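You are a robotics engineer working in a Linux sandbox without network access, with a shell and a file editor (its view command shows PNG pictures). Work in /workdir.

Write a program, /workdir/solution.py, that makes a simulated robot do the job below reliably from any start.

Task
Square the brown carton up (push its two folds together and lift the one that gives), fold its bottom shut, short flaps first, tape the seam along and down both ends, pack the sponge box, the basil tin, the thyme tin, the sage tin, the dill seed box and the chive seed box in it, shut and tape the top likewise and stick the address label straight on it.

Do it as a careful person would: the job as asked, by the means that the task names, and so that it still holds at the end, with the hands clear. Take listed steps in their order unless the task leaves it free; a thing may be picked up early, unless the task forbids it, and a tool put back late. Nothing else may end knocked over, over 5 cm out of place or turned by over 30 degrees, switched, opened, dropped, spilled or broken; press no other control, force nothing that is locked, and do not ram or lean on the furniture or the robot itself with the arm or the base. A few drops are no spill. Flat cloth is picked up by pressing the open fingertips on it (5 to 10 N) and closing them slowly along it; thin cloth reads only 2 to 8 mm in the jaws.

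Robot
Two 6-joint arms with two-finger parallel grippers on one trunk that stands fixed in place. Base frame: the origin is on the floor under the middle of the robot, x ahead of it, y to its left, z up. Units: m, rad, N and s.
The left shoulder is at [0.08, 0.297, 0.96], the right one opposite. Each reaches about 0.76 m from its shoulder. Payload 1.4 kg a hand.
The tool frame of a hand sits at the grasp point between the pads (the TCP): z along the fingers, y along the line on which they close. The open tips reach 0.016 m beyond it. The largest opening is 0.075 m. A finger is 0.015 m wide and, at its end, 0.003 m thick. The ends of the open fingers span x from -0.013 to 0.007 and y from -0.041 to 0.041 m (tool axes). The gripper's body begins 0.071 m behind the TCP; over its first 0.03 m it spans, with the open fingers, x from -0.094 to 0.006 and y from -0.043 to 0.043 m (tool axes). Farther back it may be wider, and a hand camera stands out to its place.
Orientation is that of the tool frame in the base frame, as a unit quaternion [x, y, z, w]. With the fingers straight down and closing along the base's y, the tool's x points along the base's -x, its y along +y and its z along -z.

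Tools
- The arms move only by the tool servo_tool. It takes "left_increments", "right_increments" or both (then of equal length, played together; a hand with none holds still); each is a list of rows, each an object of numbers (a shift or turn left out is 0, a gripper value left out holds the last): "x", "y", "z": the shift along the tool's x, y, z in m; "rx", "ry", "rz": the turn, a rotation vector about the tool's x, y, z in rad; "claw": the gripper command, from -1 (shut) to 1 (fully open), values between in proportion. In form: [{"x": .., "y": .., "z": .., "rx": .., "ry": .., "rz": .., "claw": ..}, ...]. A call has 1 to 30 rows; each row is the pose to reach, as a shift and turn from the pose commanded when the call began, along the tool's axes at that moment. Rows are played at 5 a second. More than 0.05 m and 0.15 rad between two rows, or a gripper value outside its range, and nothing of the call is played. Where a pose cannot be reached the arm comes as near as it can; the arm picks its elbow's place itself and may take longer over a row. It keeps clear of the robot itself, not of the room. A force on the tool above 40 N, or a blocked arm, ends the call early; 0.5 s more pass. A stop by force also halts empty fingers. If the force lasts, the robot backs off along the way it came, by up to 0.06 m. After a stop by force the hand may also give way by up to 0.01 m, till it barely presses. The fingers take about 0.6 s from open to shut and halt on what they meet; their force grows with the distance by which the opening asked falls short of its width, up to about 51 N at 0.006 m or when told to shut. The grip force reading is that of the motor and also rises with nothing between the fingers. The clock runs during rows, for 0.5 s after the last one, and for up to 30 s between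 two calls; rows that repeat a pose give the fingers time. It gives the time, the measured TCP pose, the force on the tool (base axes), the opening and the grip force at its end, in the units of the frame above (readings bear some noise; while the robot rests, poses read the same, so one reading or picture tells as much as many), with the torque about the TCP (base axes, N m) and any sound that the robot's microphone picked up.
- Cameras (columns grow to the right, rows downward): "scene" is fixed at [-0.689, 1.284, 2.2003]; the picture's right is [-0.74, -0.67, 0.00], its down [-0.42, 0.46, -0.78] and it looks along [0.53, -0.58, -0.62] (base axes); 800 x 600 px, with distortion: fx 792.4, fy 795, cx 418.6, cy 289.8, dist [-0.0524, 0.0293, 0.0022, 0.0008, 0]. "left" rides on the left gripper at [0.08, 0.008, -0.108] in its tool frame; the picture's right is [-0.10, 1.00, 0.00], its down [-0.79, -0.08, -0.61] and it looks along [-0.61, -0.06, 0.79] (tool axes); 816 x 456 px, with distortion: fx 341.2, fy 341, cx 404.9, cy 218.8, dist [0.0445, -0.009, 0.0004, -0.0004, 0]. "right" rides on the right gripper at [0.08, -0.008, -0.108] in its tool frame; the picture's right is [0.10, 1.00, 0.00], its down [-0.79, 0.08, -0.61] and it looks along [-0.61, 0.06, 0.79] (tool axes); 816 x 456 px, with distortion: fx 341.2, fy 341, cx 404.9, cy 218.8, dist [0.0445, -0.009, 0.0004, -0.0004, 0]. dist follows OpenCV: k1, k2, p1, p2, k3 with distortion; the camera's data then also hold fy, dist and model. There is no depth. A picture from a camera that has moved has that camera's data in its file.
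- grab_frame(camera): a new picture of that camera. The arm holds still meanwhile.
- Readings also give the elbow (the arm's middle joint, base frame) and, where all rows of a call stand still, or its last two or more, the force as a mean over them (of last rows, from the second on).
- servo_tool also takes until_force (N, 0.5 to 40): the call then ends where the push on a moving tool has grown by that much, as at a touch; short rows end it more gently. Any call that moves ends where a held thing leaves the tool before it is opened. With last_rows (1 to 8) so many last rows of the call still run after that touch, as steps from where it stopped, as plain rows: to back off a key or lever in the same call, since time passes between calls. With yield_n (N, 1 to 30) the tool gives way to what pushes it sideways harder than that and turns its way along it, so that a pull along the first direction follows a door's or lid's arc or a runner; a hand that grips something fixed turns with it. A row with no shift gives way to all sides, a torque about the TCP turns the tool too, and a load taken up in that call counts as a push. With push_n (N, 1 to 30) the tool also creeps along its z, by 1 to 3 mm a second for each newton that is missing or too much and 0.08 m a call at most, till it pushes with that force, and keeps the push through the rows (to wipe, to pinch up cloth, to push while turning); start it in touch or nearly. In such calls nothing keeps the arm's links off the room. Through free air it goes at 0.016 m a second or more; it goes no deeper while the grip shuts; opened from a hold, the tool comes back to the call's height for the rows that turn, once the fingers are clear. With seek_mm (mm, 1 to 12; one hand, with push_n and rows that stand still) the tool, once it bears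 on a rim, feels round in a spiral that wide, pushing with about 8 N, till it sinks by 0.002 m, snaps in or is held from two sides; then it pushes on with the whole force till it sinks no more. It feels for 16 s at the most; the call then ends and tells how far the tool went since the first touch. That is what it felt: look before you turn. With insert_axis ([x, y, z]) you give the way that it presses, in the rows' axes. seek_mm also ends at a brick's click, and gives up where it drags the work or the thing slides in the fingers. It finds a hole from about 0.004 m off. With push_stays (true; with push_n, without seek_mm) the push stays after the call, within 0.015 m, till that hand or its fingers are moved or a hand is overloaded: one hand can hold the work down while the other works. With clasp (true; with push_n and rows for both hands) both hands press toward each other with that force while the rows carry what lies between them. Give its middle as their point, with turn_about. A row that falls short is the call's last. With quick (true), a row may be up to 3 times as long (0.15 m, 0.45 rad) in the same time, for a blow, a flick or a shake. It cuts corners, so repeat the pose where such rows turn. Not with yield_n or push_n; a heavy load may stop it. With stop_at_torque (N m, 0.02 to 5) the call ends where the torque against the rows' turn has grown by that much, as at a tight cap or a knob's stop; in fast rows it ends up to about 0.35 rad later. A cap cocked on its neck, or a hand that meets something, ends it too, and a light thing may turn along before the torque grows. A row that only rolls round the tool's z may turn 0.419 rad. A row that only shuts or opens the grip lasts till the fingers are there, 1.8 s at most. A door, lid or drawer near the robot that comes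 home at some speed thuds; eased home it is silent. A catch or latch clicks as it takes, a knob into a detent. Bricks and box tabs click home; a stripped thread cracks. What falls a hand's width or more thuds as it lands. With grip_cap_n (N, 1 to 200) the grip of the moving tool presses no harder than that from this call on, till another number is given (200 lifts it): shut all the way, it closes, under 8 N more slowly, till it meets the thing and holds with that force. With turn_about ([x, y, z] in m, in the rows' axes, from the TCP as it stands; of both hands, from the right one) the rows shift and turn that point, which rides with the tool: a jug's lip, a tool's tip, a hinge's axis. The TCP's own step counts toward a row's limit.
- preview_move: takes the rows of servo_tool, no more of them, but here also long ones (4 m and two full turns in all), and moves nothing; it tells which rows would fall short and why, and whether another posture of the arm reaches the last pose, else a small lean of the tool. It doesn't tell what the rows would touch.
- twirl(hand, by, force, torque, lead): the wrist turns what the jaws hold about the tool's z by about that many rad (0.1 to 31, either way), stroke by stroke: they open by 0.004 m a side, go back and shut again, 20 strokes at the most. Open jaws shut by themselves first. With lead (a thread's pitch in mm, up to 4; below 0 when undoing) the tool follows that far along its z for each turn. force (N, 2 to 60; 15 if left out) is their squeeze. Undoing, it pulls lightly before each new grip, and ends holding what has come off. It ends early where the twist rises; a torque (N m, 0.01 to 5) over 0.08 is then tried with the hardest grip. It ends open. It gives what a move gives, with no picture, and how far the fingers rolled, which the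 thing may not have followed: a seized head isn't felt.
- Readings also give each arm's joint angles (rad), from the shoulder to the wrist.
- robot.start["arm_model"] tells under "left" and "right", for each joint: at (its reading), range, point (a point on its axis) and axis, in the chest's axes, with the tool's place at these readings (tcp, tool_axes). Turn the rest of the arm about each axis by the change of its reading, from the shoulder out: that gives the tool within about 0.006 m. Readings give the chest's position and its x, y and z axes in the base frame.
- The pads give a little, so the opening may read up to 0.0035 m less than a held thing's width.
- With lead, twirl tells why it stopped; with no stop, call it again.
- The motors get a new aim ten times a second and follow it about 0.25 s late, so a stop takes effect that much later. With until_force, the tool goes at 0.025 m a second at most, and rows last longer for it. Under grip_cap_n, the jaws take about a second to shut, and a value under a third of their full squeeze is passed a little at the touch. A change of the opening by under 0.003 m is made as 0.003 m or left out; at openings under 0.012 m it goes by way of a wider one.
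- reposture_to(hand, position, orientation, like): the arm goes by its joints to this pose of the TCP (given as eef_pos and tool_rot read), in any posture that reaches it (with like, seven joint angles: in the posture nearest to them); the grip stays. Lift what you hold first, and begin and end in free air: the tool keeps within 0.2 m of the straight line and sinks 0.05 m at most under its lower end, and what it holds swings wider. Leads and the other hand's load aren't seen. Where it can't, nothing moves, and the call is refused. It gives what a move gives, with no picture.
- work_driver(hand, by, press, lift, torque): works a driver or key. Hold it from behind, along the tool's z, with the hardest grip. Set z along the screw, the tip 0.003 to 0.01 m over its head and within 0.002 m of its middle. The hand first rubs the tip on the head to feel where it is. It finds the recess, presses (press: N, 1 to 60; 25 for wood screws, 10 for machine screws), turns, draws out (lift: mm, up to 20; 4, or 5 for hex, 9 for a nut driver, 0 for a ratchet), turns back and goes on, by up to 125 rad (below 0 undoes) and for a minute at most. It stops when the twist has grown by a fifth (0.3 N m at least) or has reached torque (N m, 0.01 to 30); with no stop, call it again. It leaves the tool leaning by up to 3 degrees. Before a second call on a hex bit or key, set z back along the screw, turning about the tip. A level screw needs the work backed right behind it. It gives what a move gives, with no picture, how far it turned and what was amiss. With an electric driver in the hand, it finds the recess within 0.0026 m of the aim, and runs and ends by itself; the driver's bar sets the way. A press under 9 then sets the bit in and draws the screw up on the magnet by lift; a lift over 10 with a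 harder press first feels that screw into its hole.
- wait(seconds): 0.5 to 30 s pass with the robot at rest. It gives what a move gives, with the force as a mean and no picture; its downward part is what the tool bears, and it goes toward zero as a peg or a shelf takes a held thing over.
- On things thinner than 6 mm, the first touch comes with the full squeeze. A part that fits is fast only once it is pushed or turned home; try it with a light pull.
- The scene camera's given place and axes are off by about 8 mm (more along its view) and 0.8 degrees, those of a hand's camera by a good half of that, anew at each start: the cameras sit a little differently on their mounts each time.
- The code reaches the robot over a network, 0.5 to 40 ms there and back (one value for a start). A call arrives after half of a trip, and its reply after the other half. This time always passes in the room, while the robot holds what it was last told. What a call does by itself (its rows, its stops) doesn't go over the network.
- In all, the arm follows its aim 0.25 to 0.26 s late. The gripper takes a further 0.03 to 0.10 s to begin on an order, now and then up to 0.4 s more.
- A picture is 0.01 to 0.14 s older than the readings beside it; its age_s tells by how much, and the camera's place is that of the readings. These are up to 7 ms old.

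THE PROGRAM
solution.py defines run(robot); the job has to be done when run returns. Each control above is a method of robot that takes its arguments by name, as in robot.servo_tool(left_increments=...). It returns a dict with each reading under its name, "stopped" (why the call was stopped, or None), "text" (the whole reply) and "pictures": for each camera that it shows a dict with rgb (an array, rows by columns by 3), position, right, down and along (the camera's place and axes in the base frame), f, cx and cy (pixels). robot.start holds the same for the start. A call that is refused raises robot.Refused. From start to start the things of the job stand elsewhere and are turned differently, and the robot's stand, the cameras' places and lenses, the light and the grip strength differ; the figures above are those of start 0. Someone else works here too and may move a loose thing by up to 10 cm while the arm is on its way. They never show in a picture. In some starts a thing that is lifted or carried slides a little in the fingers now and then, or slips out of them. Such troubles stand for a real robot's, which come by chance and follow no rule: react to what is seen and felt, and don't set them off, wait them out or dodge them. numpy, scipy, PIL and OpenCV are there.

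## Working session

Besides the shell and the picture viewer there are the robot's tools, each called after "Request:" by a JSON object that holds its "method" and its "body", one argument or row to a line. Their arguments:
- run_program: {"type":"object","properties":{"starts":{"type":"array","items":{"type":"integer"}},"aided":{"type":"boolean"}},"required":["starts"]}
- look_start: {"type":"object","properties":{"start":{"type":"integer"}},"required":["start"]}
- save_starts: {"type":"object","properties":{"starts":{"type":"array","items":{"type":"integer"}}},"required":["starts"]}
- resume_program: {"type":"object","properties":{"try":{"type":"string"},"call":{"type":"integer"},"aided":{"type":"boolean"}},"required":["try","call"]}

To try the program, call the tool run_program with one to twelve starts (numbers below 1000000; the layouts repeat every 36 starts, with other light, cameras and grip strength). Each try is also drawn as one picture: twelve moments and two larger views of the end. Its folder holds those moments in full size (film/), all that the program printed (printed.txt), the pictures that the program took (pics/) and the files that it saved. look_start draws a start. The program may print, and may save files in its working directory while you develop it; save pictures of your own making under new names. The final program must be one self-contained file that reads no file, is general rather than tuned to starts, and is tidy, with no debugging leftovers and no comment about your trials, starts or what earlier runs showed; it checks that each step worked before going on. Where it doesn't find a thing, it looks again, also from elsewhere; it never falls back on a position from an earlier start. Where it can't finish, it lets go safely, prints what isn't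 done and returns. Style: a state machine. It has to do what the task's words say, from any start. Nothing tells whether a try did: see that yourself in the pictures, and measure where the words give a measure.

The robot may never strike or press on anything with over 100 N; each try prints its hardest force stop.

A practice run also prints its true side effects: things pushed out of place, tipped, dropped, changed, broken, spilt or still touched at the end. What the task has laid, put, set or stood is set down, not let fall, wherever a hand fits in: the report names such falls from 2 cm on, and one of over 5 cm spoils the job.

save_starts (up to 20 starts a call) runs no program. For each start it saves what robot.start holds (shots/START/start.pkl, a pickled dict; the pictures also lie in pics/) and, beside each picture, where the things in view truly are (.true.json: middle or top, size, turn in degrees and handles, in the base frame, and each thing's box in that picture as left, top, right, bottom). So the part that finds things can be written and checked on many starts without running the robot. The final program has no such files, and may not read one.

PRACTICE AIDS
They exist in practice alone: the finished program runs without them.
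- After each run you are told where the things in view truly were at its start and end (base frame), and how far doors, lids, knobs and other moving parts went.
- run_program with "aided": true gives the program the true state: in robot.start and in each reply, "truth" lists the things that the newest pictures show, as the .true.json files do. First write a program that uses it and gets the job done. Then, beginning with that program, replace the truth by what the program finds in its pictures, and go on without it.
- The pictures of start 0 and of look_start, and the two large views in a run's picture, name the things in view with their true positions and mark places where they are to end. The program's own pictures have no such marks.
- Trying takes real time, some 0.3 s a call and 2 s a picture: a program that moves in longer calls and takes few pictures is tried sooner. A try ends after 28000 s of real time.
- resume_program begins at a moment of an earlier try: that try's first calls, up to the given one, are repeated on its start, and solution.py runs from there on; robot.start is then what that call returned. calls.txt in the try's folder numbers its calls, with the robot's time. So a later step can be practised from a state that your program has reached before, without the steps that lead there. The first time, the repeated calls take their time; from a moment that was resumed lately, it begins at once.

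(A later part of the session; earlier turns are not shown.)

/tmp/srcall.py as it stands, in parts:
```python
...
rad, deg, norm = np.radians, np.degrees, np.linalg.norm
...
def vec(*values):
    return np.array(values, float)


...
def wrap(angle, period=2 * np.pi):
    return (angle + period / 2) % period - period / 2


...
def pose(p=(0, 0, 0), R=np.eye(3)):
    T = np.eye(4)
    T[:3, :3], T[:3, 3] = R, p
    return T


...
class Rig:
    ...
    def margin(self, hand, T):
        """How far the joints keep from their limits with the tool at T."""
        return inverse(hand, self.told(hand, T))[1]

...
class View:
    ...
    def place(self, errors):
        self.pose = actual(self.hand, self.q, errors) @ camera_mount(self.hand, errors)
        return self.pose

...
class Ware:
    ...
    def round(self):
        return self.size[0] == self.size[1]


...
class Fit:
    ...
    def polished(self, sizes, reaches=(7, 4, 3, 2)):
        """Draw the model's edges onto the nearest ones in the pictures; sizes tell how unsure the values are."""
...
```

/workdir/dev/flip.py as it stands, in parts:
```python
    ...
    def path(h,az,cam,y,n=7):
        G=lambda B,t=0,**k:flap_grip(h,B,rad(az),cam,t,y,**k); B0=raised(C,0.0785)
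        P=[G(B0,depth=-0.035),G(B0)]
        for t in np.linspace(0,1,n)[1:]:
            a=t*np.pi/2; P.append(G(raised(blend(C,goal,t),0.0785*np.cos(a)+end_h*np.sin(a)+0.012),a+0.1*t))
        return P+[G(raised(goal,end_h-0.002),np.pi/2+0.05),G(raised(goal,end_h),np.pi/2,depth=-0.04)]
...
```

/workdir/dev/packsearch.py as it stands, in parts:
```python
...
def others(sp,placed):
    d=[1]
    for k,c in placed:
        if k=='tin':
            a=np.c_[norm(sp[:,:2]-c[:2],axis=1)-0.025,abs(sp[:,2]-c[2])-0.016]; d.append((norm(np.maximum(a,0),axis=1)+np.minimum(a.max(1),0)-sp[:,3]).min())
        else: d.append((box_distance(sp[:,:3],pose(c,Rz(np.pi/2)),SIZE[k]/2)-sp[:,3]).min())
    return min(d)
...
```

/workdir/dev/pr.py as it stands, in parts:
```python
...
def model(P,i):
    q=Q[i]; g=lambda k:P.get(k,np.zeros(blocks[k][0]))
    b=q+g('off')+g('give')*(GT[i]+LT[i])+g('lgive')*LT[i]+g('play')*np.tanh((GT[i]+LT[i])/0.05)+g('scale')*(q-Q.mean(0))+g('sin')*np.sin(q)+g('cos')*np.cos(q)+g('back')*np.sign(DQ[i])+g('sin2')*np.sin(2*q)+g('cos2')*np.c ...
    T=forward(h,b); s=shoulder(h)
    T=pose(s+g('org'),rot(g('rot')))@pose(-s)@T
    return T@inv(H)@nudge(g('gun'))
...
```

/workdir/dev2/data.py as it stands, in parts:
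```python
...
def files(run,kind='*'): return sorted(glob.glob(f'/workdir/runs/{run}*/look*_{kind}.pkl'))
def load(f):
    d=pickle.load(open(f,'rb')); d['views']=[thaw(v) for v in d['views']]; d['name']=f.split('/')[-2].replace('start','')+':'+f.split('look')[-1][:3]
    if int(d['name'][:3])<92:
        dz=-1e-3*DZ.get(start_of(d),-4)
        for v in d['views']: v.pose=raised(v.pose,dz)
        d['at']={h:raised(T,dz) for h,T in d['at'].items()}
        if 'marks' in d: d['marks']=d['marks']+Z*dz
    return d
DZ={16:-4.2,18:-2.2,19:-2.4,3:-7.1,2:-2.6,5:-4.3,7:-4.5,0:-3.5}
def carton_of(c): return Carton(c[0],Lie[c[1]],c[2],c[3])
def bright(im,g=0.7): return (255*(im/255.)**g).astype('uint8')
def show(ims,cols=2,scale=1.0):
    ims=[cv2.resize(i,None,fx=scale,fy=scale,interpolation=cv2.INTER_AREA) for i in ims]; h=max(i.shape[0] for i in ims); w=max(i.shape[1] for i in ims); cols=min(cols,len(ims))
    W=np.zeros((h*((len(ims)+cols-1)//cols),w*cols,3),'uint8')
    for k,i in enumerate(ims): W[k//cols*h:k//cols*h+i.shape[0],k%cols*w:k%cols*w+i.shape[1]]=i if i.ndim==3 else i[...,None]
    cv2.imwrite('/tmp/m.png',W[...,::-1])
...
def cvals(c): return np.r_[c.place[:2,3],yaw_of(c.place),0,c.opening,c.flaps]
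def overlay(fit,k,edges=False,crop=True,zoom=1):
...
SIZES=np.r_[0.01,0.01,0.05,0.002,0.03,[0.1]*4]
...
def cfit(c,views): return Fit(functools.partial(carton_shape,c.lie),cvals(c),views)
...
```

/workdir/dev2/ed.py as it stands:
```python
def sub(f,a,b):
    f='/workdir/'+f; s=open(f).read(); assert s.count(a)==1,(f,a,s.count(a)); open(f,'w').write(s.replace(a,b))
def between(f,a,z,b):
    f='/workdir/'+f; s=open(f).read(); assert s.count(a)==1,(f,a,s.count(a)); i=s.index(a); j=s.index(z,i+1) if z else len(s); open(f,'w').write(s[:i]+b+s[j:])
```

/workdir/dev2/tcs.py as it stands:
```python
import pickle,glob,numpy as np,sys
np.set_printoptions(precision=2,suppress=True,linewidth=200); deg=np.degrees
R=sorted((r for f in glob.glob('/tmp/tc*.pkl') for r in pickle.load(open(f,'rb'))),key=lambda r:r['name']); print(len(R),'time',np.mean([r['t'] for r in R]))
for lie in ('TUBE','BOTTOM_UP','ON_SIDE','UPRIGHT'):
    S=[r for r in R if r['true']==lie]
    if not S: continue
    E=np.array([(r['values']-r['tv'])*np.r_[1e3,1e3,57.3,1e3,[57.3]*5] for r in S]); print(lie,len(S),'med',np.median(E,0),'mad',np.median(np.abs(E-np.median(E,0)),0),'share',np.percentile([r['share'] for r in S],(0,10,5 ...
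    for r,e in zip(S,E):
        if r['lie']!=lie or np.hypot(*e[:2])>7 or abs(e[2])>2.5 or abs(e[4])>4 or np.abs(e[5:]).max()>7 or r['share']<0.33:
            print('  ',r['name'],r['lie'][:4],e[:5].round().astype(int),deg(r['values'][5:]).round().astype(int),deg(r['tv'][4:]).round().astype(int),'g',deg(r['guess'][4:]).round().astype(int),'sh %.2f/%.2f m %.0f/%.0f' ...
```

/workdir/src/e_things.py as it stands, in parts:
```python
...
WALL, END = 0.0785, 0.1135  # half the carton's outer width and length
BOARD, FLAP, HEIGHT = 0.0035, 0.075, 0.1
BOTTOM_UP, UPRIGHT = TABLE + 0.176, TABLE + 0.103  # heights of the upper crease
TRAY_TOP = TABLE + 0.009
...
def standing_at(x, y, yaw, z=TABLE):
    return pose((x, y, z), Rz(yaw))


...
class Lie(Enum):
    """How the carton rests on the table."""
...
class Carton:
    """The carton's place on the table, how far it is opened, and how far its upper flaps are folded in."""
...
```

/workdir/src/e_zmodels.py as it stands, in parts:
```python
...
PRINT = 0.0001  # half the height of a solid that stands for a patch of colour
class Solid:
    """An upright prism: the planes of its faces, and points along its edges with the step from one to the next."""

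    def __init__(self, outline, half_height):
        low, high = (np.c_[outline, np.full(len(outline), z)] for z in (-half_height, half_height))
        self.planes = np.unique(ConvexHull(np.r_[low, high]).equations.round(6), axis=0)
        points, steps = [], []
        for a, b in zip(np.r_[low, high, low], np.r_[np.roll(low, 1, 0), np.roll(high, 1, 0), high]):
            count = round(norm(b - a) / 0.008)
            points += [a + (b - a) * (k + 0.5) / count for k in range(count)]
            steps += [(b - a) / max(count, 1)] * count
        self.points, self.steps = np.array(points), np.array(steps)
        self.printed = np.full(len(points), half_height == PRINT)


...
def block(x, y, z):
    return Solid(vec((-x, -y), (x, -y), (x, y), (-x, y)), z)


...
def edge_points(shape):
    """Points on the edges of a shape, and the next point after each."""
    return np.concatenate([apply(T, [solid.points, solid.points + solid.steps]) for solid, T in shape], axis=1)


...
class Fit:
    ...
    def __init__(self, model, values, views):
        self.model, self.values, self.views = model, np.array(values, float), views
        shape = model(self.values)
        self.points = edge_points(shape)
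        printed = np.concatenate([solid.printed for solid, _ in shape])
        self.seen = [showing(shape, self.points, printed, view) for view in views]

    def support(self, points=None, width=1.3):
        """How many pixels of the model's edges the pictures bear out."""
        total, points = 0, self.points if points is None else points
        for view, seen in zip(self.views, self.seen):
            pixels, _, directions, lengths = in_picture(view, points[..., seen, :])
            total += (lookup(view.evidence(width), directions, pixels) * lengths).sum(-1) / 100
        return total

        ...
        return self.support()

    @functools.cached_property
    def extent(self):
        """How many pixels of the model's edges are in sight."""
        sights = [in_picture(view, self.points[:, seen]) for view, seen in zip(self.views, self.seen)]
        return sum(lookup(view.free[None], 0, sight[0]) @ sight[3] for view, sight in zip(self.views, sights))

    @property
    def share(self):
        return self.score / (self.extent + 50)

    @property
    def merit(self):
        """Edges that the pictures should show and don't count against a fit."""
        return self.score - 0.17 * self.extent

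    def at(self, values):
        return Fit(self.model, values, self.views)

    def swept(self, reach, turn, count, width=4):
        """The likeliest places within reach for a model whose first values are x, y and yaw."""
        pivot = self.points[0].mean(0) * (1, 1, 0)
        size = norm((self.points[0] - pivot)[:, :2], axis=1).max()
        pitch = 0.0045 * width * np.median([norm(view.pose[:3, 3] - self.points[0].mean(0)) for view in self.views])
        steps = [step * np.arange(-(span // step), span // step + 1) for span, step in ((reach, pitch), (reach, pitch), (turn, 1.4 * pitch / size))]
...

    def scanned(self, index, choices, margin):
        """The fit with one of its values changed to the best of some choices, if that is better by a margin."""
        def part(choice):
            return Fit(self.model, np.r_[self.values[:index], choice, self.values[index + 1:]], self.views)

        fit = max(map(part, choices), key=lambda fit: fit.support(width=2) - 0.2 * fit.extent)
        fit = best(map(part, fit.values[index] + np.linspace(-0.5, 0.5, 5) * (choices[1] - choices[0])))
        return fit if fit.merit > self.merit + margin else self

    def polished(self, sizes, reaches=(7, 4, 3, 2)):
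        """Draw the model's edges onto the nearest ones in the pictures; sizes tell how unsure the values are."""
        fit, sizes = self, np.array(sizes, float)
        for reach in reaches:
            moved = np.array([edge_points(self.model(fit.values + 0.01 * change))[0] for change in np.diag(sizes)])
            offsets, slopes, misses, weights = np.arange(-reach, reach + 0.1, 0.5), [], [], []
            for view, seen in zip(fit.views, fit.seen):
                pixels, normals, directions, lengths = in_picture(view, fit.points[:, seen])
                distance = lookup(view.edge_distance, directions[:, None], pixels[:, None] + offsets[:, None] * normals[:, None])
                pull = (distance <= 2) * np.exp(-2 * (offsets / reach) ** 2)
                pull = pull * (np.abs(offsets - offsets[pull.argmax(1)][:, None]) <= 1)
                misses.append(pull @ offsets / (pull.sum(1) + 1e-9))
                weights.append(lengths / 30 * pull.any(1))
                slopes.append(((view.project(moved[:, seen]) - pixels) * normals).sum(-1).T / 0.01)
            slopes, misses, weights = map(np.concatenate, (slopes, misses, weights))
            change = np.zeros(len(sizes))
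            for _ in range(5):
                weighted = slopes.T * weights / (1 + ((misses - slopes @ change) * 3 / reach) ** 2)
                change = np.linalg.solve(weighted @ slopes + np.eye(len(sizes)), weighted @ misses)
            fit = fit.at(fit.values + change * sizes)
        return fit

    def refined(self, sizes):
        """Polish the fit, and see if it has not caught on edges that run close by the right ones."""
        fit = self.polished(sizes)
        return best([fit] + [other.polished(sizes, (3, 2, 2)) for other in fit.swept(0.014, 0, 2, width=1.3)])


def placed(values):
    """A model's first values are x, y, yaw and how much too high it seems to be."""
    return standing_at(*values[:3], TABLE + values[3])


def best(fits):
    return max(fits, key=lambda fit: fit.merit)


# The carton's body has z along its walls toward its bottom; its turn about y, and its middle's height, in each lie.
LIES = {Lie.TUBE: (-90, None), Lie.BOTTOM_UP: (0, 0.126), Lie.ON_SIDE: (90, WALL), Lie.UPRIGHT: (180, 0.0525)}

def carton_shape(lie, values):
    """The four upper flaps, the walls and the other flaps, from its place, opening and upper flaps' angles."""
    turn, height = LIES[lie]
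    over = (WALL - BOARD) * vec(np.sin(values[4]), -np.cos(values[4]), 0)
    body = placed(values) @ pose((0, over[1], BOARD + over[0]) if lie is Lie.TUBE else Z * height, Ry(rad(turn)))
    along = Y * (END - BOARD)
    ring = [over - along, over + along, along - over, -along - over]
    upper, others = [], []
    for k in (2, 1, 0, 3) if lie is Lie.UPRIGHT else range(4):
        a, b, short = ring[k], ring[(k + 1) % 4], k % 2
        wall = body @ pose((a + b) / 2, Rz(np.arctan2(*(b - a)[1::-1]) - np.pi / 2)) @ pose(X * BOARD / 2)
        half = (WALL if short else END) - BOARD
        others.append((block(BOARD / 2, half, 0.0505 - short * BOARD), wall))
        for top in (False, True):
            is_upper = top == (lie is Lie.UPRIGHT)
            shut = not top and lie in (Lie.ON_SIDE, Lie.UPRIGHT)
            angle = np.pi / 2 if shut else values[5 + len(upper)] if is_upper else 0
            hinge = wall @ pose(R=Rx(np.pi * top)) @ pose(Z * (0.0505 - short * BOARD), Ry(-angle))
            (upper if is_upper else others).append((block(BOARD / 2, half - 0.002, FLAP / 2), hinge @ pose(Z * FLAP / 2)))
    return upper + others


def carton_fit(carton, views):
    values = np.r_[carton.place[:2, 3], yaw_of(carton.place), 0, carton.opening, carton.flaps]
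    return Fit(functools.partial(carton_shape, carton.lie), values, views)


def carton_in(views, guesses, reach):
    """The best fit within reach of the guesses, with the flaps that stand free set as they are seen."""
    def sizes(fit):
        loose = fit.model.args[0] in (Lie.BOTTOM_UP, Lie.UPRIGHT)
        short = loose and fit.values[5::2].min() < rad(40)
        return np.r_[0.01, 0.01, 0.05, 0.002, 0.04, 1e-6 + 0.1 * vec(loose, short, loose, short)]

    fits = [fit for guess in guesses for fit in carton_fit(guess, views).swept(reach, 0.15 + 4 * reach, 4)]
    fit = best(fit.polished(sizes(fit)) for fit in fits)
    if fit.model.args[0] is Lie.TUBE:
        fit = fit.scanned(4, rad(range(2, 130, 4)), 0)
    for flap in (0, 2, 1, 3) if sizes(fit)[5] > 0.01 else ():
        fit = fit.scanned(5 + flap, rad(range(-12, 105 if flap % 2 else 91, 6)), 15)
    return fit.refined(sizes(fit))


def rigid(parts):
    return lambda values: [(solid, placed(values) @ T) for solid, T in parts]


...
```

```bash
cd /workdir; cat > /tmp/t1.py <<'E'
from data import *
R=sorted((r for f in glob.glob('/tmp/tc*.pkl') for r in pickle.load(open(f,'rb'))),key=lambda r:r['name'])
G=np.array([np.r_[(r['guess']-r['tv'])[:2]*1e3,deg(r['guess']-r['tv'])[2]] for r in R])
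print(np.percentile(np.abs(G),(50,80,90,95,100),axis=0))
for r,g in zip(R,G):
    e=r['values']-r['tv']
    if np.hypot(*e[:2])>0.01 or np.hypot(*g[:2])>20: print(r['name'],r['true'],'guess err',g.round(),'fit err',(e[:2]*1e3).round(),round(r['share'],2))
ims=[]
for n in ('086_5:049','086_2:024','088_3:058'):
    r=[r for r in R if r['name']==n][0]; d=load(r['f']); c=carton_of(d['carton'])
    t=cfit(c,d['views']).polished(SIZES*np.r_[1,1,1,1,1,[1e-4]*4])
    ims+=[overlay(t,k,crop=False) for k in (0,1)]
show(ims,2,1.0)
E
dev2/py /tmp/t1.py
```

```text
[[  1.       1.       0.    ]
 [  7.2495   5.7932   2.    ]
 [ 14.1891  12.7482   4.    ]
 [ 19.2863  32.7298   6.85  ]
 [ 84.0718 132.6654  37.    ]]
086_2:030 UPRIGHT guess err [-68.  -9.   1.] fit err [-19.  -3.] 0.26
086_2:072 UPRIGHT guess err [-12.  63.  -1.] fit err [-10.  47.] 0.26
086_3:025 BOTTOM_UP guess err [ 8. 18.  3.] fit err [-1. -0.] 0.46
086_3:045 ON_SIDE guess err [-34. -10.  -2.] fit err [-4.  2.] 0.43
086_5:002 TUBE guess err [-17.  46.  19.] fit err [-4.  0.] 0.58
086_5:030 ON_SIDE guess err [-20.  -3.  -8.] fit err [0. 1.] 0.57
086_5:032 UPRIGHT guess err [-84. -11.   1.] fit err [ -9. -49.] 0.11
086_7:068 UPRIGHT guess err [-6. 39. -4.] fit err [-1. -0.] 0.47
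088_16:026 BOTTOM_UP guess err [ 24. -25.   6.] fit err [-2.  1.] 0.41
088_16:034 UPRIGHT guess err [-16.  10. -36.] fit err [-14. -14.] 0.12
088_16:074 UPRIGHT guess err [-7. 43. -4.] fit err [-3.  0.] 0.4
088_19:016 BOTTOM_UP guess err [  2. -31.  -1.] fit err [-2.  1.] 0.52
088_19:018 BOTTOM_UP guess err [  9. 133. -19.] fit err [ 31. 128.] 0.13
088_19:026 BOTTOM_UP guess err [ -5.   6. -37.] fit err [35. 33.] 0.11
088_3:028 BOTTOM_UP guess err [-24.   9.  -2.] fit err [-0.  1.] 0.4
088_3:036 UPRIGHT guess err [-20.  15. -36.] fit err [-27. -18.] 0.25
088_3:058 UPRIGHT guess err [-20.  33. -27.] fit err [-21.  44.] 0.1
088_3:082 UPRIGHT guess err [-0. 89. -2.] fit err [-7. 70.] 0.29
091_16:024 TUBE guess err [ 0. 33.  0.] fit err [-3. -1.] 0.6
```

View /tmp/m.png

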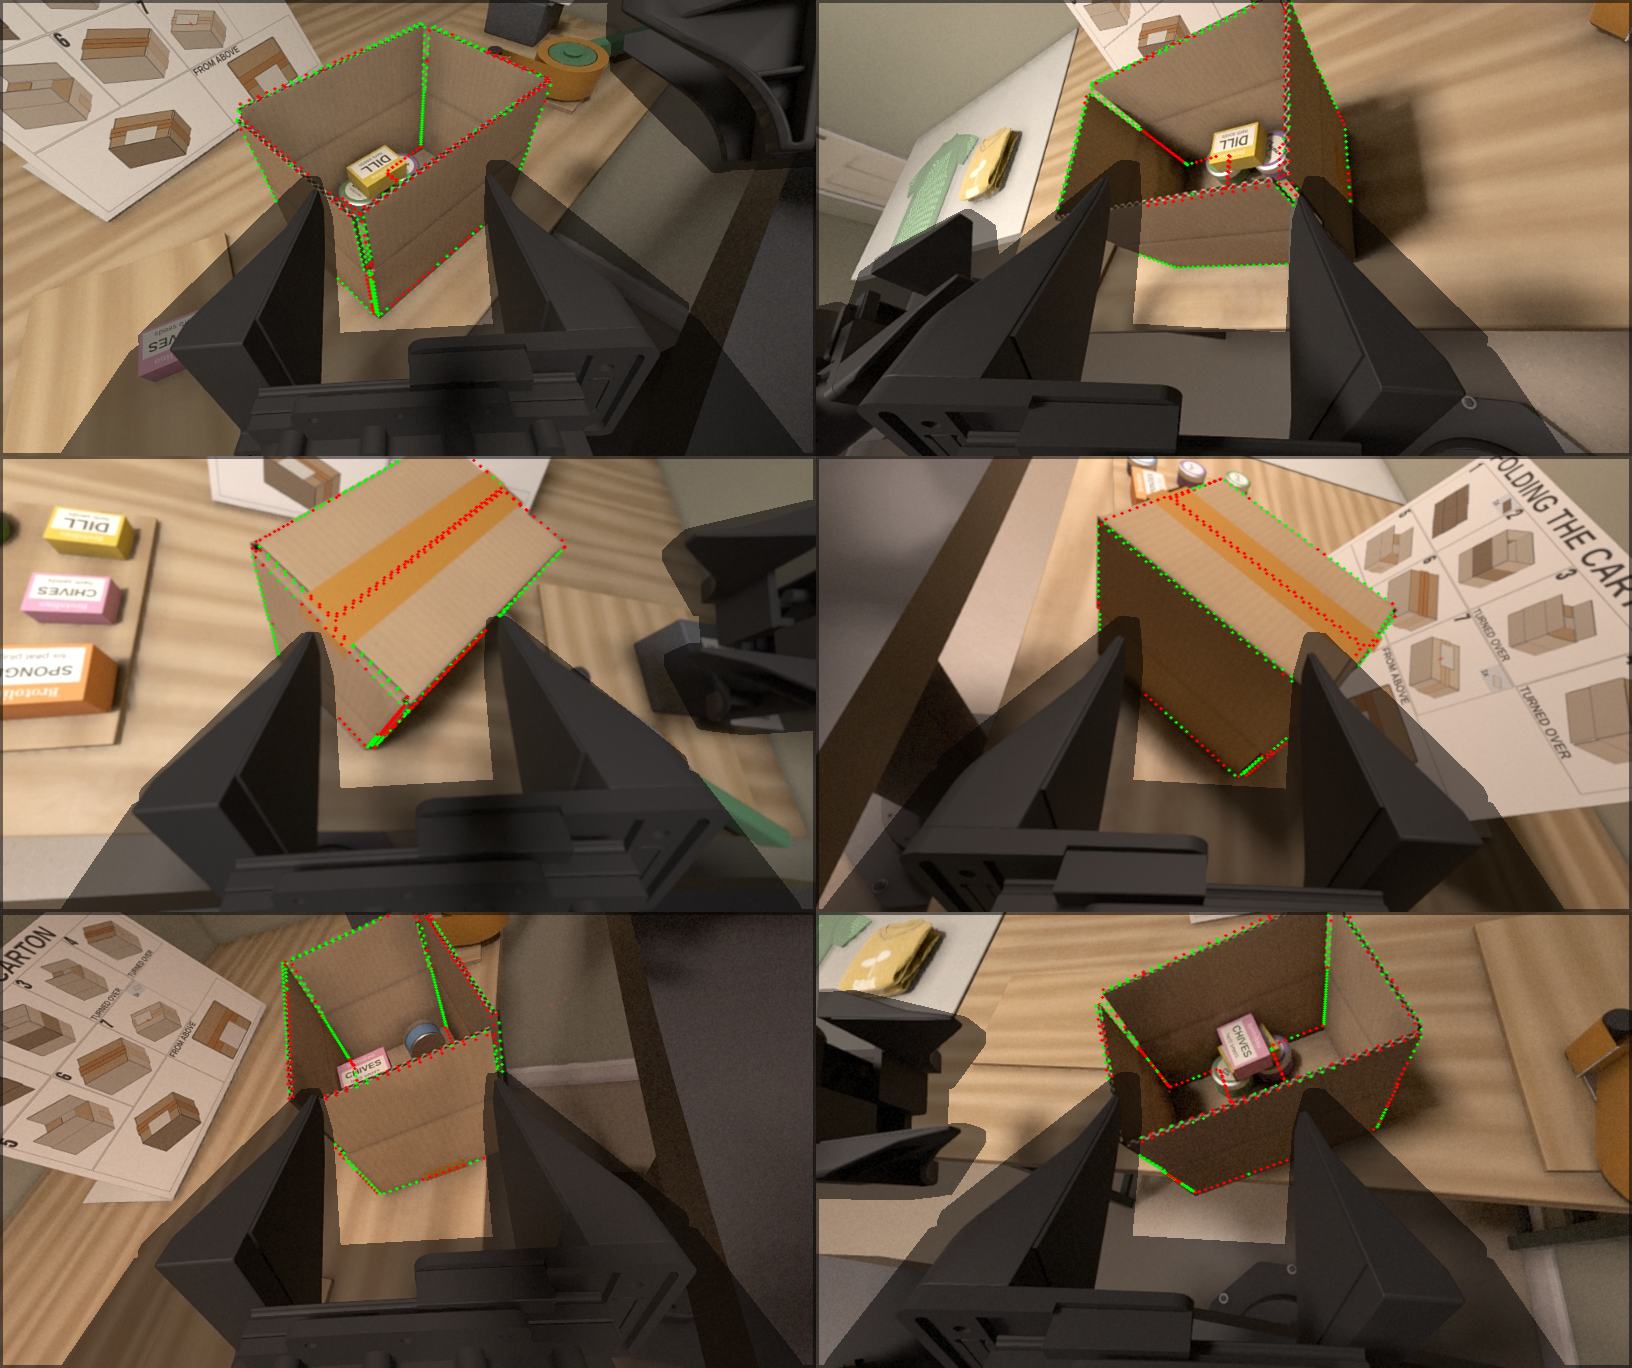

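```bash
cd /workdir; python - <<'E'
import sys; sys.path.insert(0,'dev2')
from ed import sub,between
f='src/e_zmodels.py'
sub(f,"""            (upper if is_upper else others).append((block(BOARD / 2, half - 0.002, FLAP / 2), hinge @ pose(Z * FLAP / 2)))
    return upper + others
""","""            (upper if is_upper else others).append((block(BOARD / 2, half - 0.002, FLAP / 2), hinge @ pose(Z * FLAP / 2)))
    if lie is Lie.UPRIGHT:
        others.append((CONTENTS, placed(values) @ pose(Z * 0.035)))
    if lie is Lie.ON_SIDE or min(values[5::2]) > SHUT:
        others.append((block(TAPE, END, PRINT), body @ pose(Z * (-0.0525 if lie is Lie.UPRIGHT else 0.0525))))
    return upper + others
""")
sub(f,"""LIES = {""","""CONTENTS = Solid(block(WALL - BOARD, END - BOARD, 1).outline, 0.035, edged=False)
LIES = {""")
sub(f,"def __init__(self, outline, half_height):\n","def __init__(self, outline, half_height, edged=True):\n        self.outline = outline\n")
sub(f,"count = round(norm(b - a) / 0.008)","count = round(norm(b - a) / 0.008) * edged")
sub(f,"np.array(points), np.array(steps)","np.reshape(points, (-1, 3)), np.reshape(steps, (-1, 3))")
sub('src/e_things.py',"BOTTOM_UP, UPRIGHT =","TAPE, SHUT = 0.024, rad(80)  # half the tape's width; only tape keeps a long flap farther in than this\nBOTTOM_UP, UPRIGHT =")
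E
cat > /tmp/t2.py <<'E'
from data import *
fs=[f for r in ('091','088','086') for f in files(r,'carton')]; out=[]
A=np.arange(-12,106,3)
for f in fs[int(sys.argv[1])::2]:
    d=load(f); c=carton_of(d['carton'])
    if c.lie not in (Lie.BOTTOM_UP,Lie.UPRIGHT): continue
    t=cfit(c,d['views']).polished(SIZES*np.r_[1,1,1,1,1,[1e-4]*4]); cur={}
    if c.flaps[::2].min()<SHUT:
      for k in range(4):
        rows=[]
        for a in A[A<(105 if k%2 else 70)]:
            v=t.values.copy(); v[5+k]=rad(a); x=t.at(v); n=np.cumsum([0]+[len(s.points) for s,_ in x.model(v)])
            o=copy.copy(x); o.seen=[s[(s>=n[k])&(s<n[k+1])] for s in x.seen]
            rows.append((a,o.score,o.support(width=2),o.extent,x.score,x.support(width=2),x.extent))
        cur[k]=np.array(rows)
    alt=[t.at(np.r_[t.values[:5],rad(F)]).polished(SIZES*np.r_[1,1,1,1,1,[1e-4]*4]) for F in ((90,90,90,90),(52,90,52,90))]
    out.append(dict(name=d['name'],lie=c.lie.name,true=deg(c.flaps),guess=deg(carton_of(d['guesses'][0]).flaps),cur=cur,share=t.share,merit=t.merit,alt=[(x.merit,x.share) for x in alt]))
    pickle.dump(out,open(f'/tmp/fl{sys.argv[1]}.pkl','wb'))
E
(timeout 560 dev2/py /tmp/t2.py 0 & timeout 560 dev2/py /tmp/t2.py 1; wait)
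cat > /tmp/t3.py <<'E'
import pickle,glob,numpy as np
np.set_printoptions(precision=2,suppress=True,linewidth=200)
R=sorted((r for f in glob.glob('/tmp/fl?.pkl') for r in pickle.load(open(f,'rb'))),key=lambda r:r['name']); print(len(R))
T=[r for r in R if r['true'][::2].min()>80]; S=[r for r in R if 40<r['true'][::2].min()<80]
print('taped: share',np.percentile([r['share'] for r in T],(0,10,50)),'margin',np.sort([r['alt'][0][0]-r['alt'][1][0] for r in T])[:8].round())
print('sprung: margin',np.sort([r['alt'][1][0]-r['alt'][0][0] for r in S])[:8].round())
print('open share',np.percentile([r['share'] for r in R if r not in T] if 0 else [r['share'] for r in R if r['cur']],(0,5,50)))
for name,rule in [(f'own w{w} p{p}',lambda c,w=w,p=p:c[:,w]-p*c[:,3]) for w in (1,2) for p in (0,0.1,0.2)]+[(f'all w{w} p{p}',lambda c,w=w,p=p:c[:,3+w]-p*c[:,6]) for w in (1,2) for p in (0,0.1,0.2)]:
    bad=[0]*4; worst=[]; n=0
    for r in R:
        for k,c in r['cur'].items():
            if k%2 and r['true'][::2].max()>30: continue
            m=rule(c); near=np.abs(c[:,0]-r['true'][k])<=8; n+=1
            if not near.any(): continue
            gap=m[~near].max()-m[near].max(); bad[k]+=gap>0; worst.append((round(gap),r['name'],k,int(c[m.argmax(),0]),int(r['true'][k])))
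    print(name,n,np.array(bad),sorted(worst)[::-1][:5])
E
python /tmp/t3.py
```

```text
208
taped: share [0.03 0.39 0.53] margin [-80. 168. 311. 317. 339. 490. 543. 587.]
sprung: margin [479. 559. 612. 646. 763. 816. 840. 859.]
open share [0.3  0.35 0.43]
own w1 p0 620 [ 0  5 10  5] [(141, '088_19:020', 3, 27, 76), (138, '086_7:048', 2, 42, -1), (76, '086_5:041', 2, 27, 1), (71, '086_5:043', 2, 27, 1), (70, '086_5:038', 2, 27, 1)]
own w1 p0.1 620 [0 3 9 2] [(100, '086_7:048', 2, 42, -1), (92, '088_19:020', 3, 27, 76), (69, '086_5:047', 2, 57, 1), (53, '086_5:041', 2, 27, 1), (50, '086_5:038', 2, 27, 1)]
own w1 p0.2 620 [ 0  2 10  1] [(92, '086_5:047', 2, 57, 1), (62, '086_7:048', 2, 42, -1), (58, '086_5:038', 2, 54, 1), (57, '086_5:043', 2, 54, 1), (43, '088_19:020', 3, 27, 76)]
own w2 p0 620 [0 3 6 3] [(152, '088_19:020', 3, 27, 76), (63, '086_7:048', 2, 42, -1), (44, '086_5:038', 2, 27, 1), (42, '086_5:043', 2, 27, 1), (42, '086_5:041', 2, 27, 1)]
own w2 p0.1 620 [0 1 5 1] [(108, '088_19:020', 3, 27, 76), (25, '086_7:048', 2, 42, -1), (24, '086_5:038', 2, 27, 1), (24, '086_2:052', 1, 57, 0), (23, '086_5:047', 2, 51, 1)]
own w2 p0.2 620 [0 2 4 1] [(59, '088_19:020', 3, 27, 76), (44, '086_5:047', 2, 57, 1), (41, '086_5:043', 2, 54, 1), (40, '088_16:034', 1, 99, -7), (16, '086_5:038', 2, 54, 1)]
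all w1 p0 620 [ 1  9 44  4] [(355, '086_7:048', 2, 42, -1), (326, '086_5:038', 2, 27, 1), (311, '086_5:041', 2, 27, 1), (306, '086_5:043', 2, 27, 1), (273, '086_5:045', 2, 27, 1)]
all w1 p0.1 620 [ 0  7 25  1] [(271, '086_7:048', 2, 42, -1), (260, '086_5:038', 2, 27, 1), (243, '086_5:041', 2, 27, 1), (238, '086_5:043', 2, 27, 1), (216, '086_5:045', 2, 60, 1)]
all w1 p0.2 620 [ 0  6 15  1] [(217, '086_5:038', 2, 54, 1), (198, '086_5:043', 2, 54, 1), (196, '086_5:045', 2, 60, 1), (194, '086_5:047', 2, 57, 1), (186, '086_7:048', 2, 42, -1)]
all w2 p0 620 [ 1  7 27  2] [(323, '086_5:038', 2, 27, 1), (299, '086_7:048', 2, 42, -1), (295, '086_5:043', 2, 27, 1), (289, '086_5:041', 2, 27, 1), (253, '086_5:047', 2, 45, 1)]
all w2 p0.1 620 [ 0  5 16  1] [(257, '086_5:038', 2, 27, 1), (227, '086_5:043', 2, 27, 1), (221, '086_5:041', 2, 27, 1), (214, '086_7:048', 2, 42, -1), (214, '086_5:047', 2, 51, 1)]
all w2 p0.2 620 [ 0  3 12  1] [(201, '086_5:043', 2, 54, 1), (200, '086_5:038', 2, 54, 1), (190, '086_5:047', 2, 57, 1), (183, '086_5:045', 2, 60, 1), (167, '086_5:051', 2, 60, 1)]
```

```bash
cd /workdir; cat >> /tmp/t3.py <<'E'
print([(r['name'],r['true'].round(),np.round(r['alt'],2).tolist()) for r in T if r['share']<0.4 or r['alt'][0][0]-r['alt'][1][0]<320])
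for k in range(4):
    for lo,hi in ((-20,20),(20,80),(80,120)):
        g=[]
        for r in R:
            if k in r['cur'] and lo<r['true'][k]<=hi and not(k%2 and r['true'][::2].max()>30):
                c=r['cur'][k]; m=c[:,2]-0.2*c[:,3]; near=np.abs(c[:,0]-r['true'][k])<=8; far=np.abs(c[:,0]-r['true'][k])>20
                if near.any(): g.append((m[near].max()-m[far].max(),c[near,0][m[near].argmax()]-r['true'][k]))
        if g: print(k,lo,len(g),'margin',np.percentile([x[0] for x in g],(0,5,20,50)).round(),'err',np.percentile([x[1] for x in g],(5,50,95)).round())
E
python /tmp/t3.py | tail -13
```

```text
all w2 p0.1 620 [ 0  5 16  1] [(257, '086_5:038', 2, 27, 1), (227, '086_5:043', 2, 27, 1), (221, '086_5:041', 2, 27, 1), (214, '086_7:048', 2, 42, -1), (214, '086_5:047', 2, 51, 1)]
all w2 p0.2 620 [ 0  3 12  1] [(201, '086_5:043', 2, 54, 1), (200, '086_5:038', 2, 54, 1), (190, '086_5:047', 2, 57, 1), (183, '086_5:045', 2, 60, 1), (167, '086_5:051', 2, 60, 1)]
[('088_16:024', array([90., 90., 90., 92.]), [[-227.31, 0.04], [-146.93, 0.09]]), ('088_16:026', array([89., 95., 90., 92.]), [[161.4, 0.2], [-6.16, 0.17]]), ('088_3:030', array([90., 90., 90., 90.]), [[1270.92, 0.43], [954.04, 0.36]]), ('088_3:078', array([90., 93., 90., 90.]), [[935.8, 0.37], [312.64, 0.23]]), ('088_3:082', array([90., 93., 90., 90.]), [[561.35, 0.32], [70.9, 0.19]]), ('091_19:022', array([90., 91., 90., 95.]), [[1202.27, 0.4], [538.43, 0.27]]), ('091_19:024', array([90., 91., 90., 95.]), [[1251.29, 0.42], [939.88, 0.36]])]
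0 -20 140 margin [ 79. 135. 201. 320.] err [-2.  1.  1.]
0 20 32 margin [182. 228. 296. 368.] err [-2.  1.  1.]
1 -20 111 margin [-40. 102. 166. 203.] err [-0.  0.  2.]
1 20 9 margin [ 32.  47.  71. 121.] err [-2. -1.  2.]
1 80 18 margin [ 79.  88. 104. 160.] err [-1. -0.  2.]
2 -20 138 margin [-44.  13. 139. 197.] err [-1.  2.  3.]
2 20 34 margin [179. 253. 383. 557.] err [-2.  1.  2.]
3 -20 111 margin [ 46.  72. 109. 145.] err [-1. -0.  2.]
3 20 8 margin [-59. -28.  44.  99.] err [-1.  0.  2.]
3 80 19 margin [ 52.  63.  95. 129.] err [-1. -0.  2.]
```

```bash
cd /workdir; python - <<'E'
import sys; sys.path.insert(0,'dev2')
from ed import sub,between
f='src/e_zmodels.py'
between(f,"    def scanned(self","    def polished(",'''    def only(self, solid):
        """The fit of one of the model's solids."""
        first, count = np.cumsum([0, *self.counts])[solid], self.counts[solid]
        part = copy.copy(self)
        part.seen = [seen[(seen >= first) & (seen < first + count)] for seen in self.seen]
        return part

    def scanned(self, index, choices, margin=0, solid=None):
        """The fit with one of its values changed to the best of some choices; one far from it must be better by a margin."""
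        def changed(choice):
            return self.at(np.r_[self.values[:index], choice, self.values[index + 1:]])

        def worth(choice):
            fit = changed(choice) if solid is None else changed(choice).only(solid)
            return fit.support(width=2) - 0.2 * fit.extent - margin * min(abs(choice - self.values[index]) / rad(15), 1)

        choice = max([self.values[index], *choices], key=worth)
        return changed(max(choice + np.linspace(-0.5, 0.5, 5) * (choices[1] - choices[0]), key=worth))

''')
sub(f,"        self.points = edge_points(shape)\n","        self.points, self.counts = edge_points(shape), [len(solid.points) for solid, _ in shape]\n")
between(f,"def carton_in(","def rigid(",'''def carton_of(fit):
    return Carton(standing_at(*fit.values[:2], wrap(fit.values[2])), fit.model.args[0], fit.values[4], fit.values[5:])


def carton_in(views, guesses, reach):
    """The best fit within reach of the guesses, with the flaps that stand free set as they are seen."""
    def sizes(fit):
        carton = carton_of(fit)
        free = carton.lie in (Lie.BOTTOM_UP, Lie.UPRIGHT) and not carton.shut
        return np.r_[0.01, 0.01, 0.05, 0.002, 0.04, 1e-6 + 0.05 * free * vec(1, carton.gaping, 1, carton.gaping)]

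    guesses = [*guesses, *(replace(guess, flaps=SPRUNG) for guess in guesses if guess.shut)]
    fits = [fit for guess in guesses for fit in carton_fit(guess, views).swept(reach, 0.15 + 4 * reach, 4)]
    fit = best(fit.polished(sizes(fit)) for fit in fits)
    carton = carton_of(fit)
    if carton.lie is Lie.TUBE:
        fit = fit.scanned(4, rad(range(2, 130, 4)))
    elif carton.lie is not Lie.ON_SIDE:
        for flap in (0, 2):
            fit = fit.scanned(5 + flap, rad(range(-12, 70 if carton.flaps[1::2].max() > rad(40) else 25, 6)), 120 if carton.shut else 50, flap)
        for flap in (1, 3) if carton_of(fit).gaping else ():
            fit = fit.scanned(5 + flap, rad(range(-12, 105, 6)), 30, flap)
    return fit.refined(sizes(fit))


''')
f='src/e_things.py'
sub(f,"""    @property
    def crease(self):""","""    @property
    def gaping(self):
        return self.flaps[::2].max() < rad(40)

    @property
    def shut(self):
        return self.flaps[::2].min() > SHUT

    @property
    def crease(self):""")
sub(f,"BOTTOM_UP, UPRIGHT =","SPRUNG = rad((52, 90, 52, 90))  # where the folded flaps come to rest\nBOTTOM_UP, UPRIGHT =")
E
sed -i 's/^def carton_of(c): return Carton(c\[0\]/def cart(c): return Carton(c[0]/' dev2/data.py; sed -i 's/carton_of(/cart(/g' dev2/tc.py /tmp/t2.py
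cat > dev2/tc.py <<'E'
from data import *
fs=[f for r in sys.argv[3:] or ('091','088','086') for f in files(r,'carton')]; step=int(sys.argv[2]); out=[]
for f in fs[int(sys.argv[1])::step]:
    d=load(f); c=cart(d['carton']); t0=time.process_time(); gs=[cart(g) for g in d['guesses']]
    for reach in (0.04,0.13):
        x=carton_in(d['views'],gs,reach)
        if x.share>0.34: break
    lie=x.model.args[0]; t=time.process_time()-t0
    tr=cfit(c,d['views']).polished(SIZES*np.r_[1,1,1,1,1,[1e-4]*4])
    out.append(dict(f=f,name=d['name'],lie=lie.name,true=c.lie.name,values=x.values,tv=cvals(c),share=x.share,merit=x.merit,extent=x.extent,tshare=tr.share,tmerit=tr.merit,guess=cvals(gs[0]),t=t,reach=reach))
    pickle.dump(out,open(f'/tmp/tc{sys.argv[1]}.pkl','wb'))
E
sed -i 's/np.abs(e\[5:\]).max()>7 or/np.abs(e[5::1 if r["tv"][5::2].max()<0.7 else 2]).max()>7 or/; s/np.hypot(\*e\[:2\])>7/np.hypot(*e[:2])>9/' dev2/tcs.py
rm -f /tmp/tc*.pkl; (timeout 570 dev2/py dev2/tc.py 0 2 & timeout 570 dev2/py dev2/tc.py 1 2; wait); python dev2/tcs.py
```

```text
286 time 2.1664365638216787
TUBE 65 med [-3.25 -0.82 -0.26  0.59  0.47 -0.   -0.   -0.    0.  ] mad [0.71 0.91 0.4  0.68 0.25 0.   0.   0.   0.  ] share [0.48 0.52 0.6  0.64]
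BOTTOM_UP 72 med [-1.15  0.41 -0.38  2.46 -0.08 -0.2   0.05  1.04  0.  ] mad [0.94 0.95 0.4  1.3  0.41 0.97 0.6  1.07 0.54] share [0.04 0.39 0.49 0.56]
   086_2:026 BOTT [ 0  2 -1  0  0] [92 91 47 93] [88 90 90 90 93] g [88 90 91 90 93] sh 0.47/0.54 m 1106/1729
   088_16:024 BOTT [ 253 -161   -5    4    2] [90 90 88 90] [87 90 90 90 92] g [87 90 90 90 90] sh 0.04/0.03 m -480/-258
   088_16:026 BOTT [-25   3   0   3   0] [90 90 90 92] [87 89 95 90 92] g [87 90 90 90 92] sh 0.28/0.26 m 511/326
   088_19:010 BOTT [ 0 -1  0  2  0] [-1 58  0 13] [88 -1 56 -1 72] g [83  0  0  0  0] sh 0.49/0.51 m 1641/1732
   088_19:020 BOTT [-13 -45  91   4   4] [ 1  5 -2 80] [87 -1 64 -1 76] g [87 -1 64 -1 76] sh 0.23/0.47 m 304/1668
   088_19:022 BOTT [ 7  2  0  0 -6] [-4 80 17 90] [91 -1 76 15 94] g [87  0 86  0 86] sh 0.37/0.46 m 953/1466
   088_3:030 BOTT [-1  0  0  6 -1] [97 90 51 91] [91 90 90 90 90] g [91 90 90 90 91] sh 0.44/0.44 m 1047/1297
   091_18:008 TUBE [-66  -1 -11   4   7] [0 0 0 0] [79  1  0  0  0] g [85  0  0  0  0] sh 0.21/0.36 m 135/908
   091_18:024 BOTT [1 0 0 0 0] [91 91 41 97] [88 90 91 90 97] g [88 90 91 90 97] sh 0.50/0.59 m 1436/2031
ON_SIDE 13 med [-1.72  0.43  0.18  3.27  0.15  0.    0.    0.    0.  ] mad [1.17 0.73 0.29 1.69 0.11 0.   0.   0.   0.  ] share [0.4  0.41 0.46 0.58]
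UPRIGHT 136 med [-3.19 -0.02  0.1   1.81 -0.   -1.5   0.1   2.29 -0.01] mad [1.13 0.88 0.38 1.65 0.35 1.   0.76 1.18 0.63] share [0.17 0.4  0.46 0.55]
   086_2:057 UPRI [-2  2 -1 -2  0] [55 97 56 85] [89 53 97 48 88] g [88 52 97 52 85] sh 0.52/0.47 m 1566/1343
   088_16:034 UPRI [-4  0 -1  2  1] [-1 99  6  2] [88 -2 -8  0  1] g [87 -1 -7  4  1] sh 0.41/0.31 m 919/599
   088_16:070 UPRI [-2  1  1 -4  3] [88 92 22 92] [88 90 92 90 92] g [88 90 92 90 92] sh 0.28/0.43 m 416/1171
   088_3:074 UPRI [  17 -112   -1    4    0] [90 90 90 90] [91 90 90 90 90] g [91 90 90 90 90] sh 0.17/0.47 m -5/1034
   088_3:082 UPRI [-2 -8  0  3 -4] [91 93 31 90] [91 90 93 90 90] g [91 90 93 90 90] sh 0.44/0.32 m 848/546
```

```bash
cd /workdir; python - <<'E'
import sys; sys.path.insert(0,'dev2')
from ed import sub,between
f='src/e_zmodels.py'
sub(f,"    elif carton.lie is not Lie.ON_SIDE:","    elif carton.lie is not Lie.ON_SIDE and not carton.shut:")
sub(f,"120 if carton.shut else 50, flap)","50, flap)")
E
cat > /tmp/t1.py <<'E'
from data import *
R=sorted((r for f in glob.glob('/tmp/tc*.pkl') for r in pickle.load(open(f,'rb'))),key=lambda r:r['name'])
ims=[]
for n in ('088_19:020','091_18:008','088_3:074'):
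    r=[r for r in R if r['name']==n][0]; d=load(r['f']); c=cart(d['carton']); print(n,((r['guess']-r['tv'])*np.r_[1e3,1e3,57,1,[57]*5]).round())
    t=cfit(c,d['views']).polished(SIZES*np.r_[1,1,1,1,1,[1e-4]*4])
    ims+=[overlay(t,k,crop=False) for k in (0,1)]
show(ims,2,0.7)
E
dev2/py /tmp/t1.py
```

```text
088_19:020 [-104.   86.   61.    0.    0.    0.    0.   -1.    0.]
091_18:008 [ 12.  11. -20.   0.   5.  -1.   0.  -0.   0.]
088_3:074 [ 138. -235.   38.    0.    0.   -0.    0.    0.    0.]
```

View /tmp/m.png

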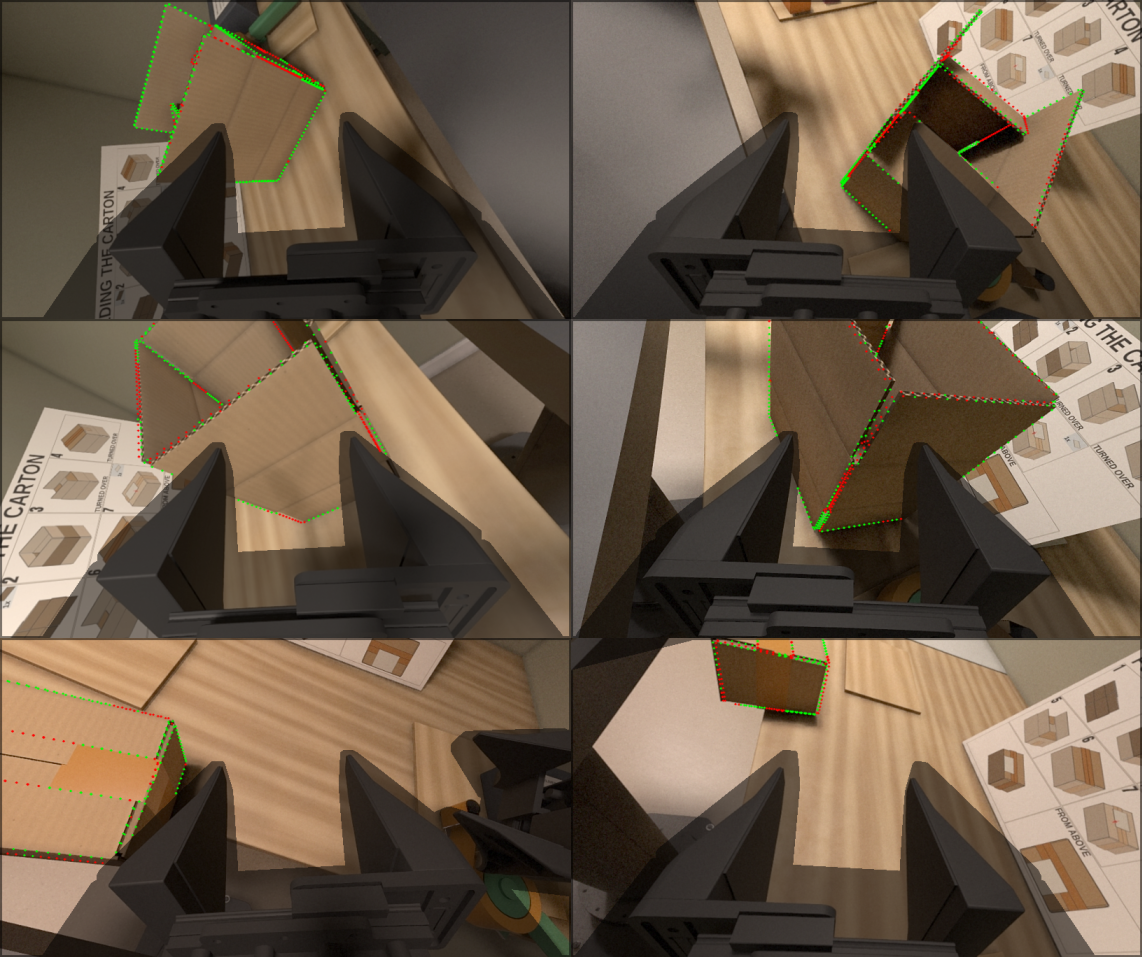

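```bash
cd /workdir; cat > /tmp/t4.py <<'E'
from data import *
fs=[f for r in ('091','086') for f in files(r,'confirm')]; rng=np.random.default_rng(int(sys.argv[1])); out=[]
def check(views,c):
    sizes=np.r_[0.004,0.004,0.02,0.002,0.02,[0.03]*4]
    here=carton_fit(c,views).polished(sizes)
    there=best(x.polished(sizes) for x in carton_fit(c,views).swept(0.11,0.35,4,width=7))
    return here,there
for f in fs[int(sys.argv[1])::2]:
    d=load(f); c=cart(d['carton']); t0=time.process_time()
    h,t=check(d['views'],c); dt=time.process_time()-t0
    a=rng.uniform(0,6.28); c2=replace(c,place=c.place@standing_at(*(rng.uniform(0.03,0.08)*vec(np.cos(a),np.sin(a))),rng.normal(0,0.1),0))
    h2,t2=check(d['views'],c2); dist=lambda x,c: norm(x.values[:2]-c.place[:2,3])
    out.append((d['name'],c.lie.name,len(d['views']),h.share,h.merit,h.extent,dist(h,c),t.share,t.merit,dist(t,c),h2.share,h2.merit,t2.share,t2.merit,dist(t2,c),dist(t2,c2),dt))
    pickle.dump(out,open(f'/tmp/cf{sys.argv[1]}.pkl','wb'))
E
(timeout 500 dev2/py /tmp/t4.py 0 & timeout 500 dev2/py /tmp/t4.py 1; wait)
cat > /tmp/t5.py <<'E'
import pickle,glob,numpy as np
np.set_printoptions(precision=2,suppress=True,linewidth=200)
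R=sorted(r for f in glob.glob('/tmp/cf?.pkl') for r in pickle.load(open(f,'rb'))); A=np.array([r[2:] for r in R]); print(len(R),'t',A[:,-1].mean())
n,hs,hm,he,hd,ts,tm,td,h2s,h2m,t2s,t2m,t2d,t2d2,_=A.T; P=(0,5,25,50,75,95,100)
for k,v in dict(hs=hs,he=he,hd=hd*1e3,h2s=h2s,t2s=t2s).items(): print(k,np.percentile(v,P))
for g in (0.1,0.15,0.2):
  for m in (0.25,0.3):
    fa=(hs<0.25)&(ts>np.maximum(m,hs+g))&(td>0.012)&(tm>hm+100); det=(h2s<0.25)&(t2s>np.maximum(m,h2s+g))&(t2d2>0.012)&(t2m>h2m+100); print(g,m,'false',fa.sum(),[R[i][0] for i in np.flatnonzero(fa)],'detected',det.mean().round(2),'right',(det&(t2d<0.012)).mean().round(2))
for r in R:
    if r[3]<0.2: print(r[:3],np.array(r[3:10]))
E
python /tmp/t5.py
```

```text
159 t 0.9425203576855347
hs [0.24 0.28 0.38 0.44 0.51 0.61 0.67]
he [1150.4  1500.84 1710.1  2030.53 3357.83 5316.68 5997.09]
hd [0.18 0.91 1.83 2.73 4.27 6.45 8.74]
h2s [-0.03 -0.01  0.02  0.06  0.1   0.19  0.42]
t2s [0.21 0.26 0.34 0.42 0.47 0.59 0.65]
0.1 0.25 false 0 [] detected 0.95 right 0.91
0.1 0.3 false 0 [] detected 0.84 right 0.82
0.15 0.25 false 0 [] detected 0.94 right 0.91
0.15 0.3 false 0 [] detected 0.83 right 0.81
0.2 0.25 false 0 [] detected 0.91 right 0.87
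0.2 0.3 false 0 [] detected 0.81 right 0.79
```

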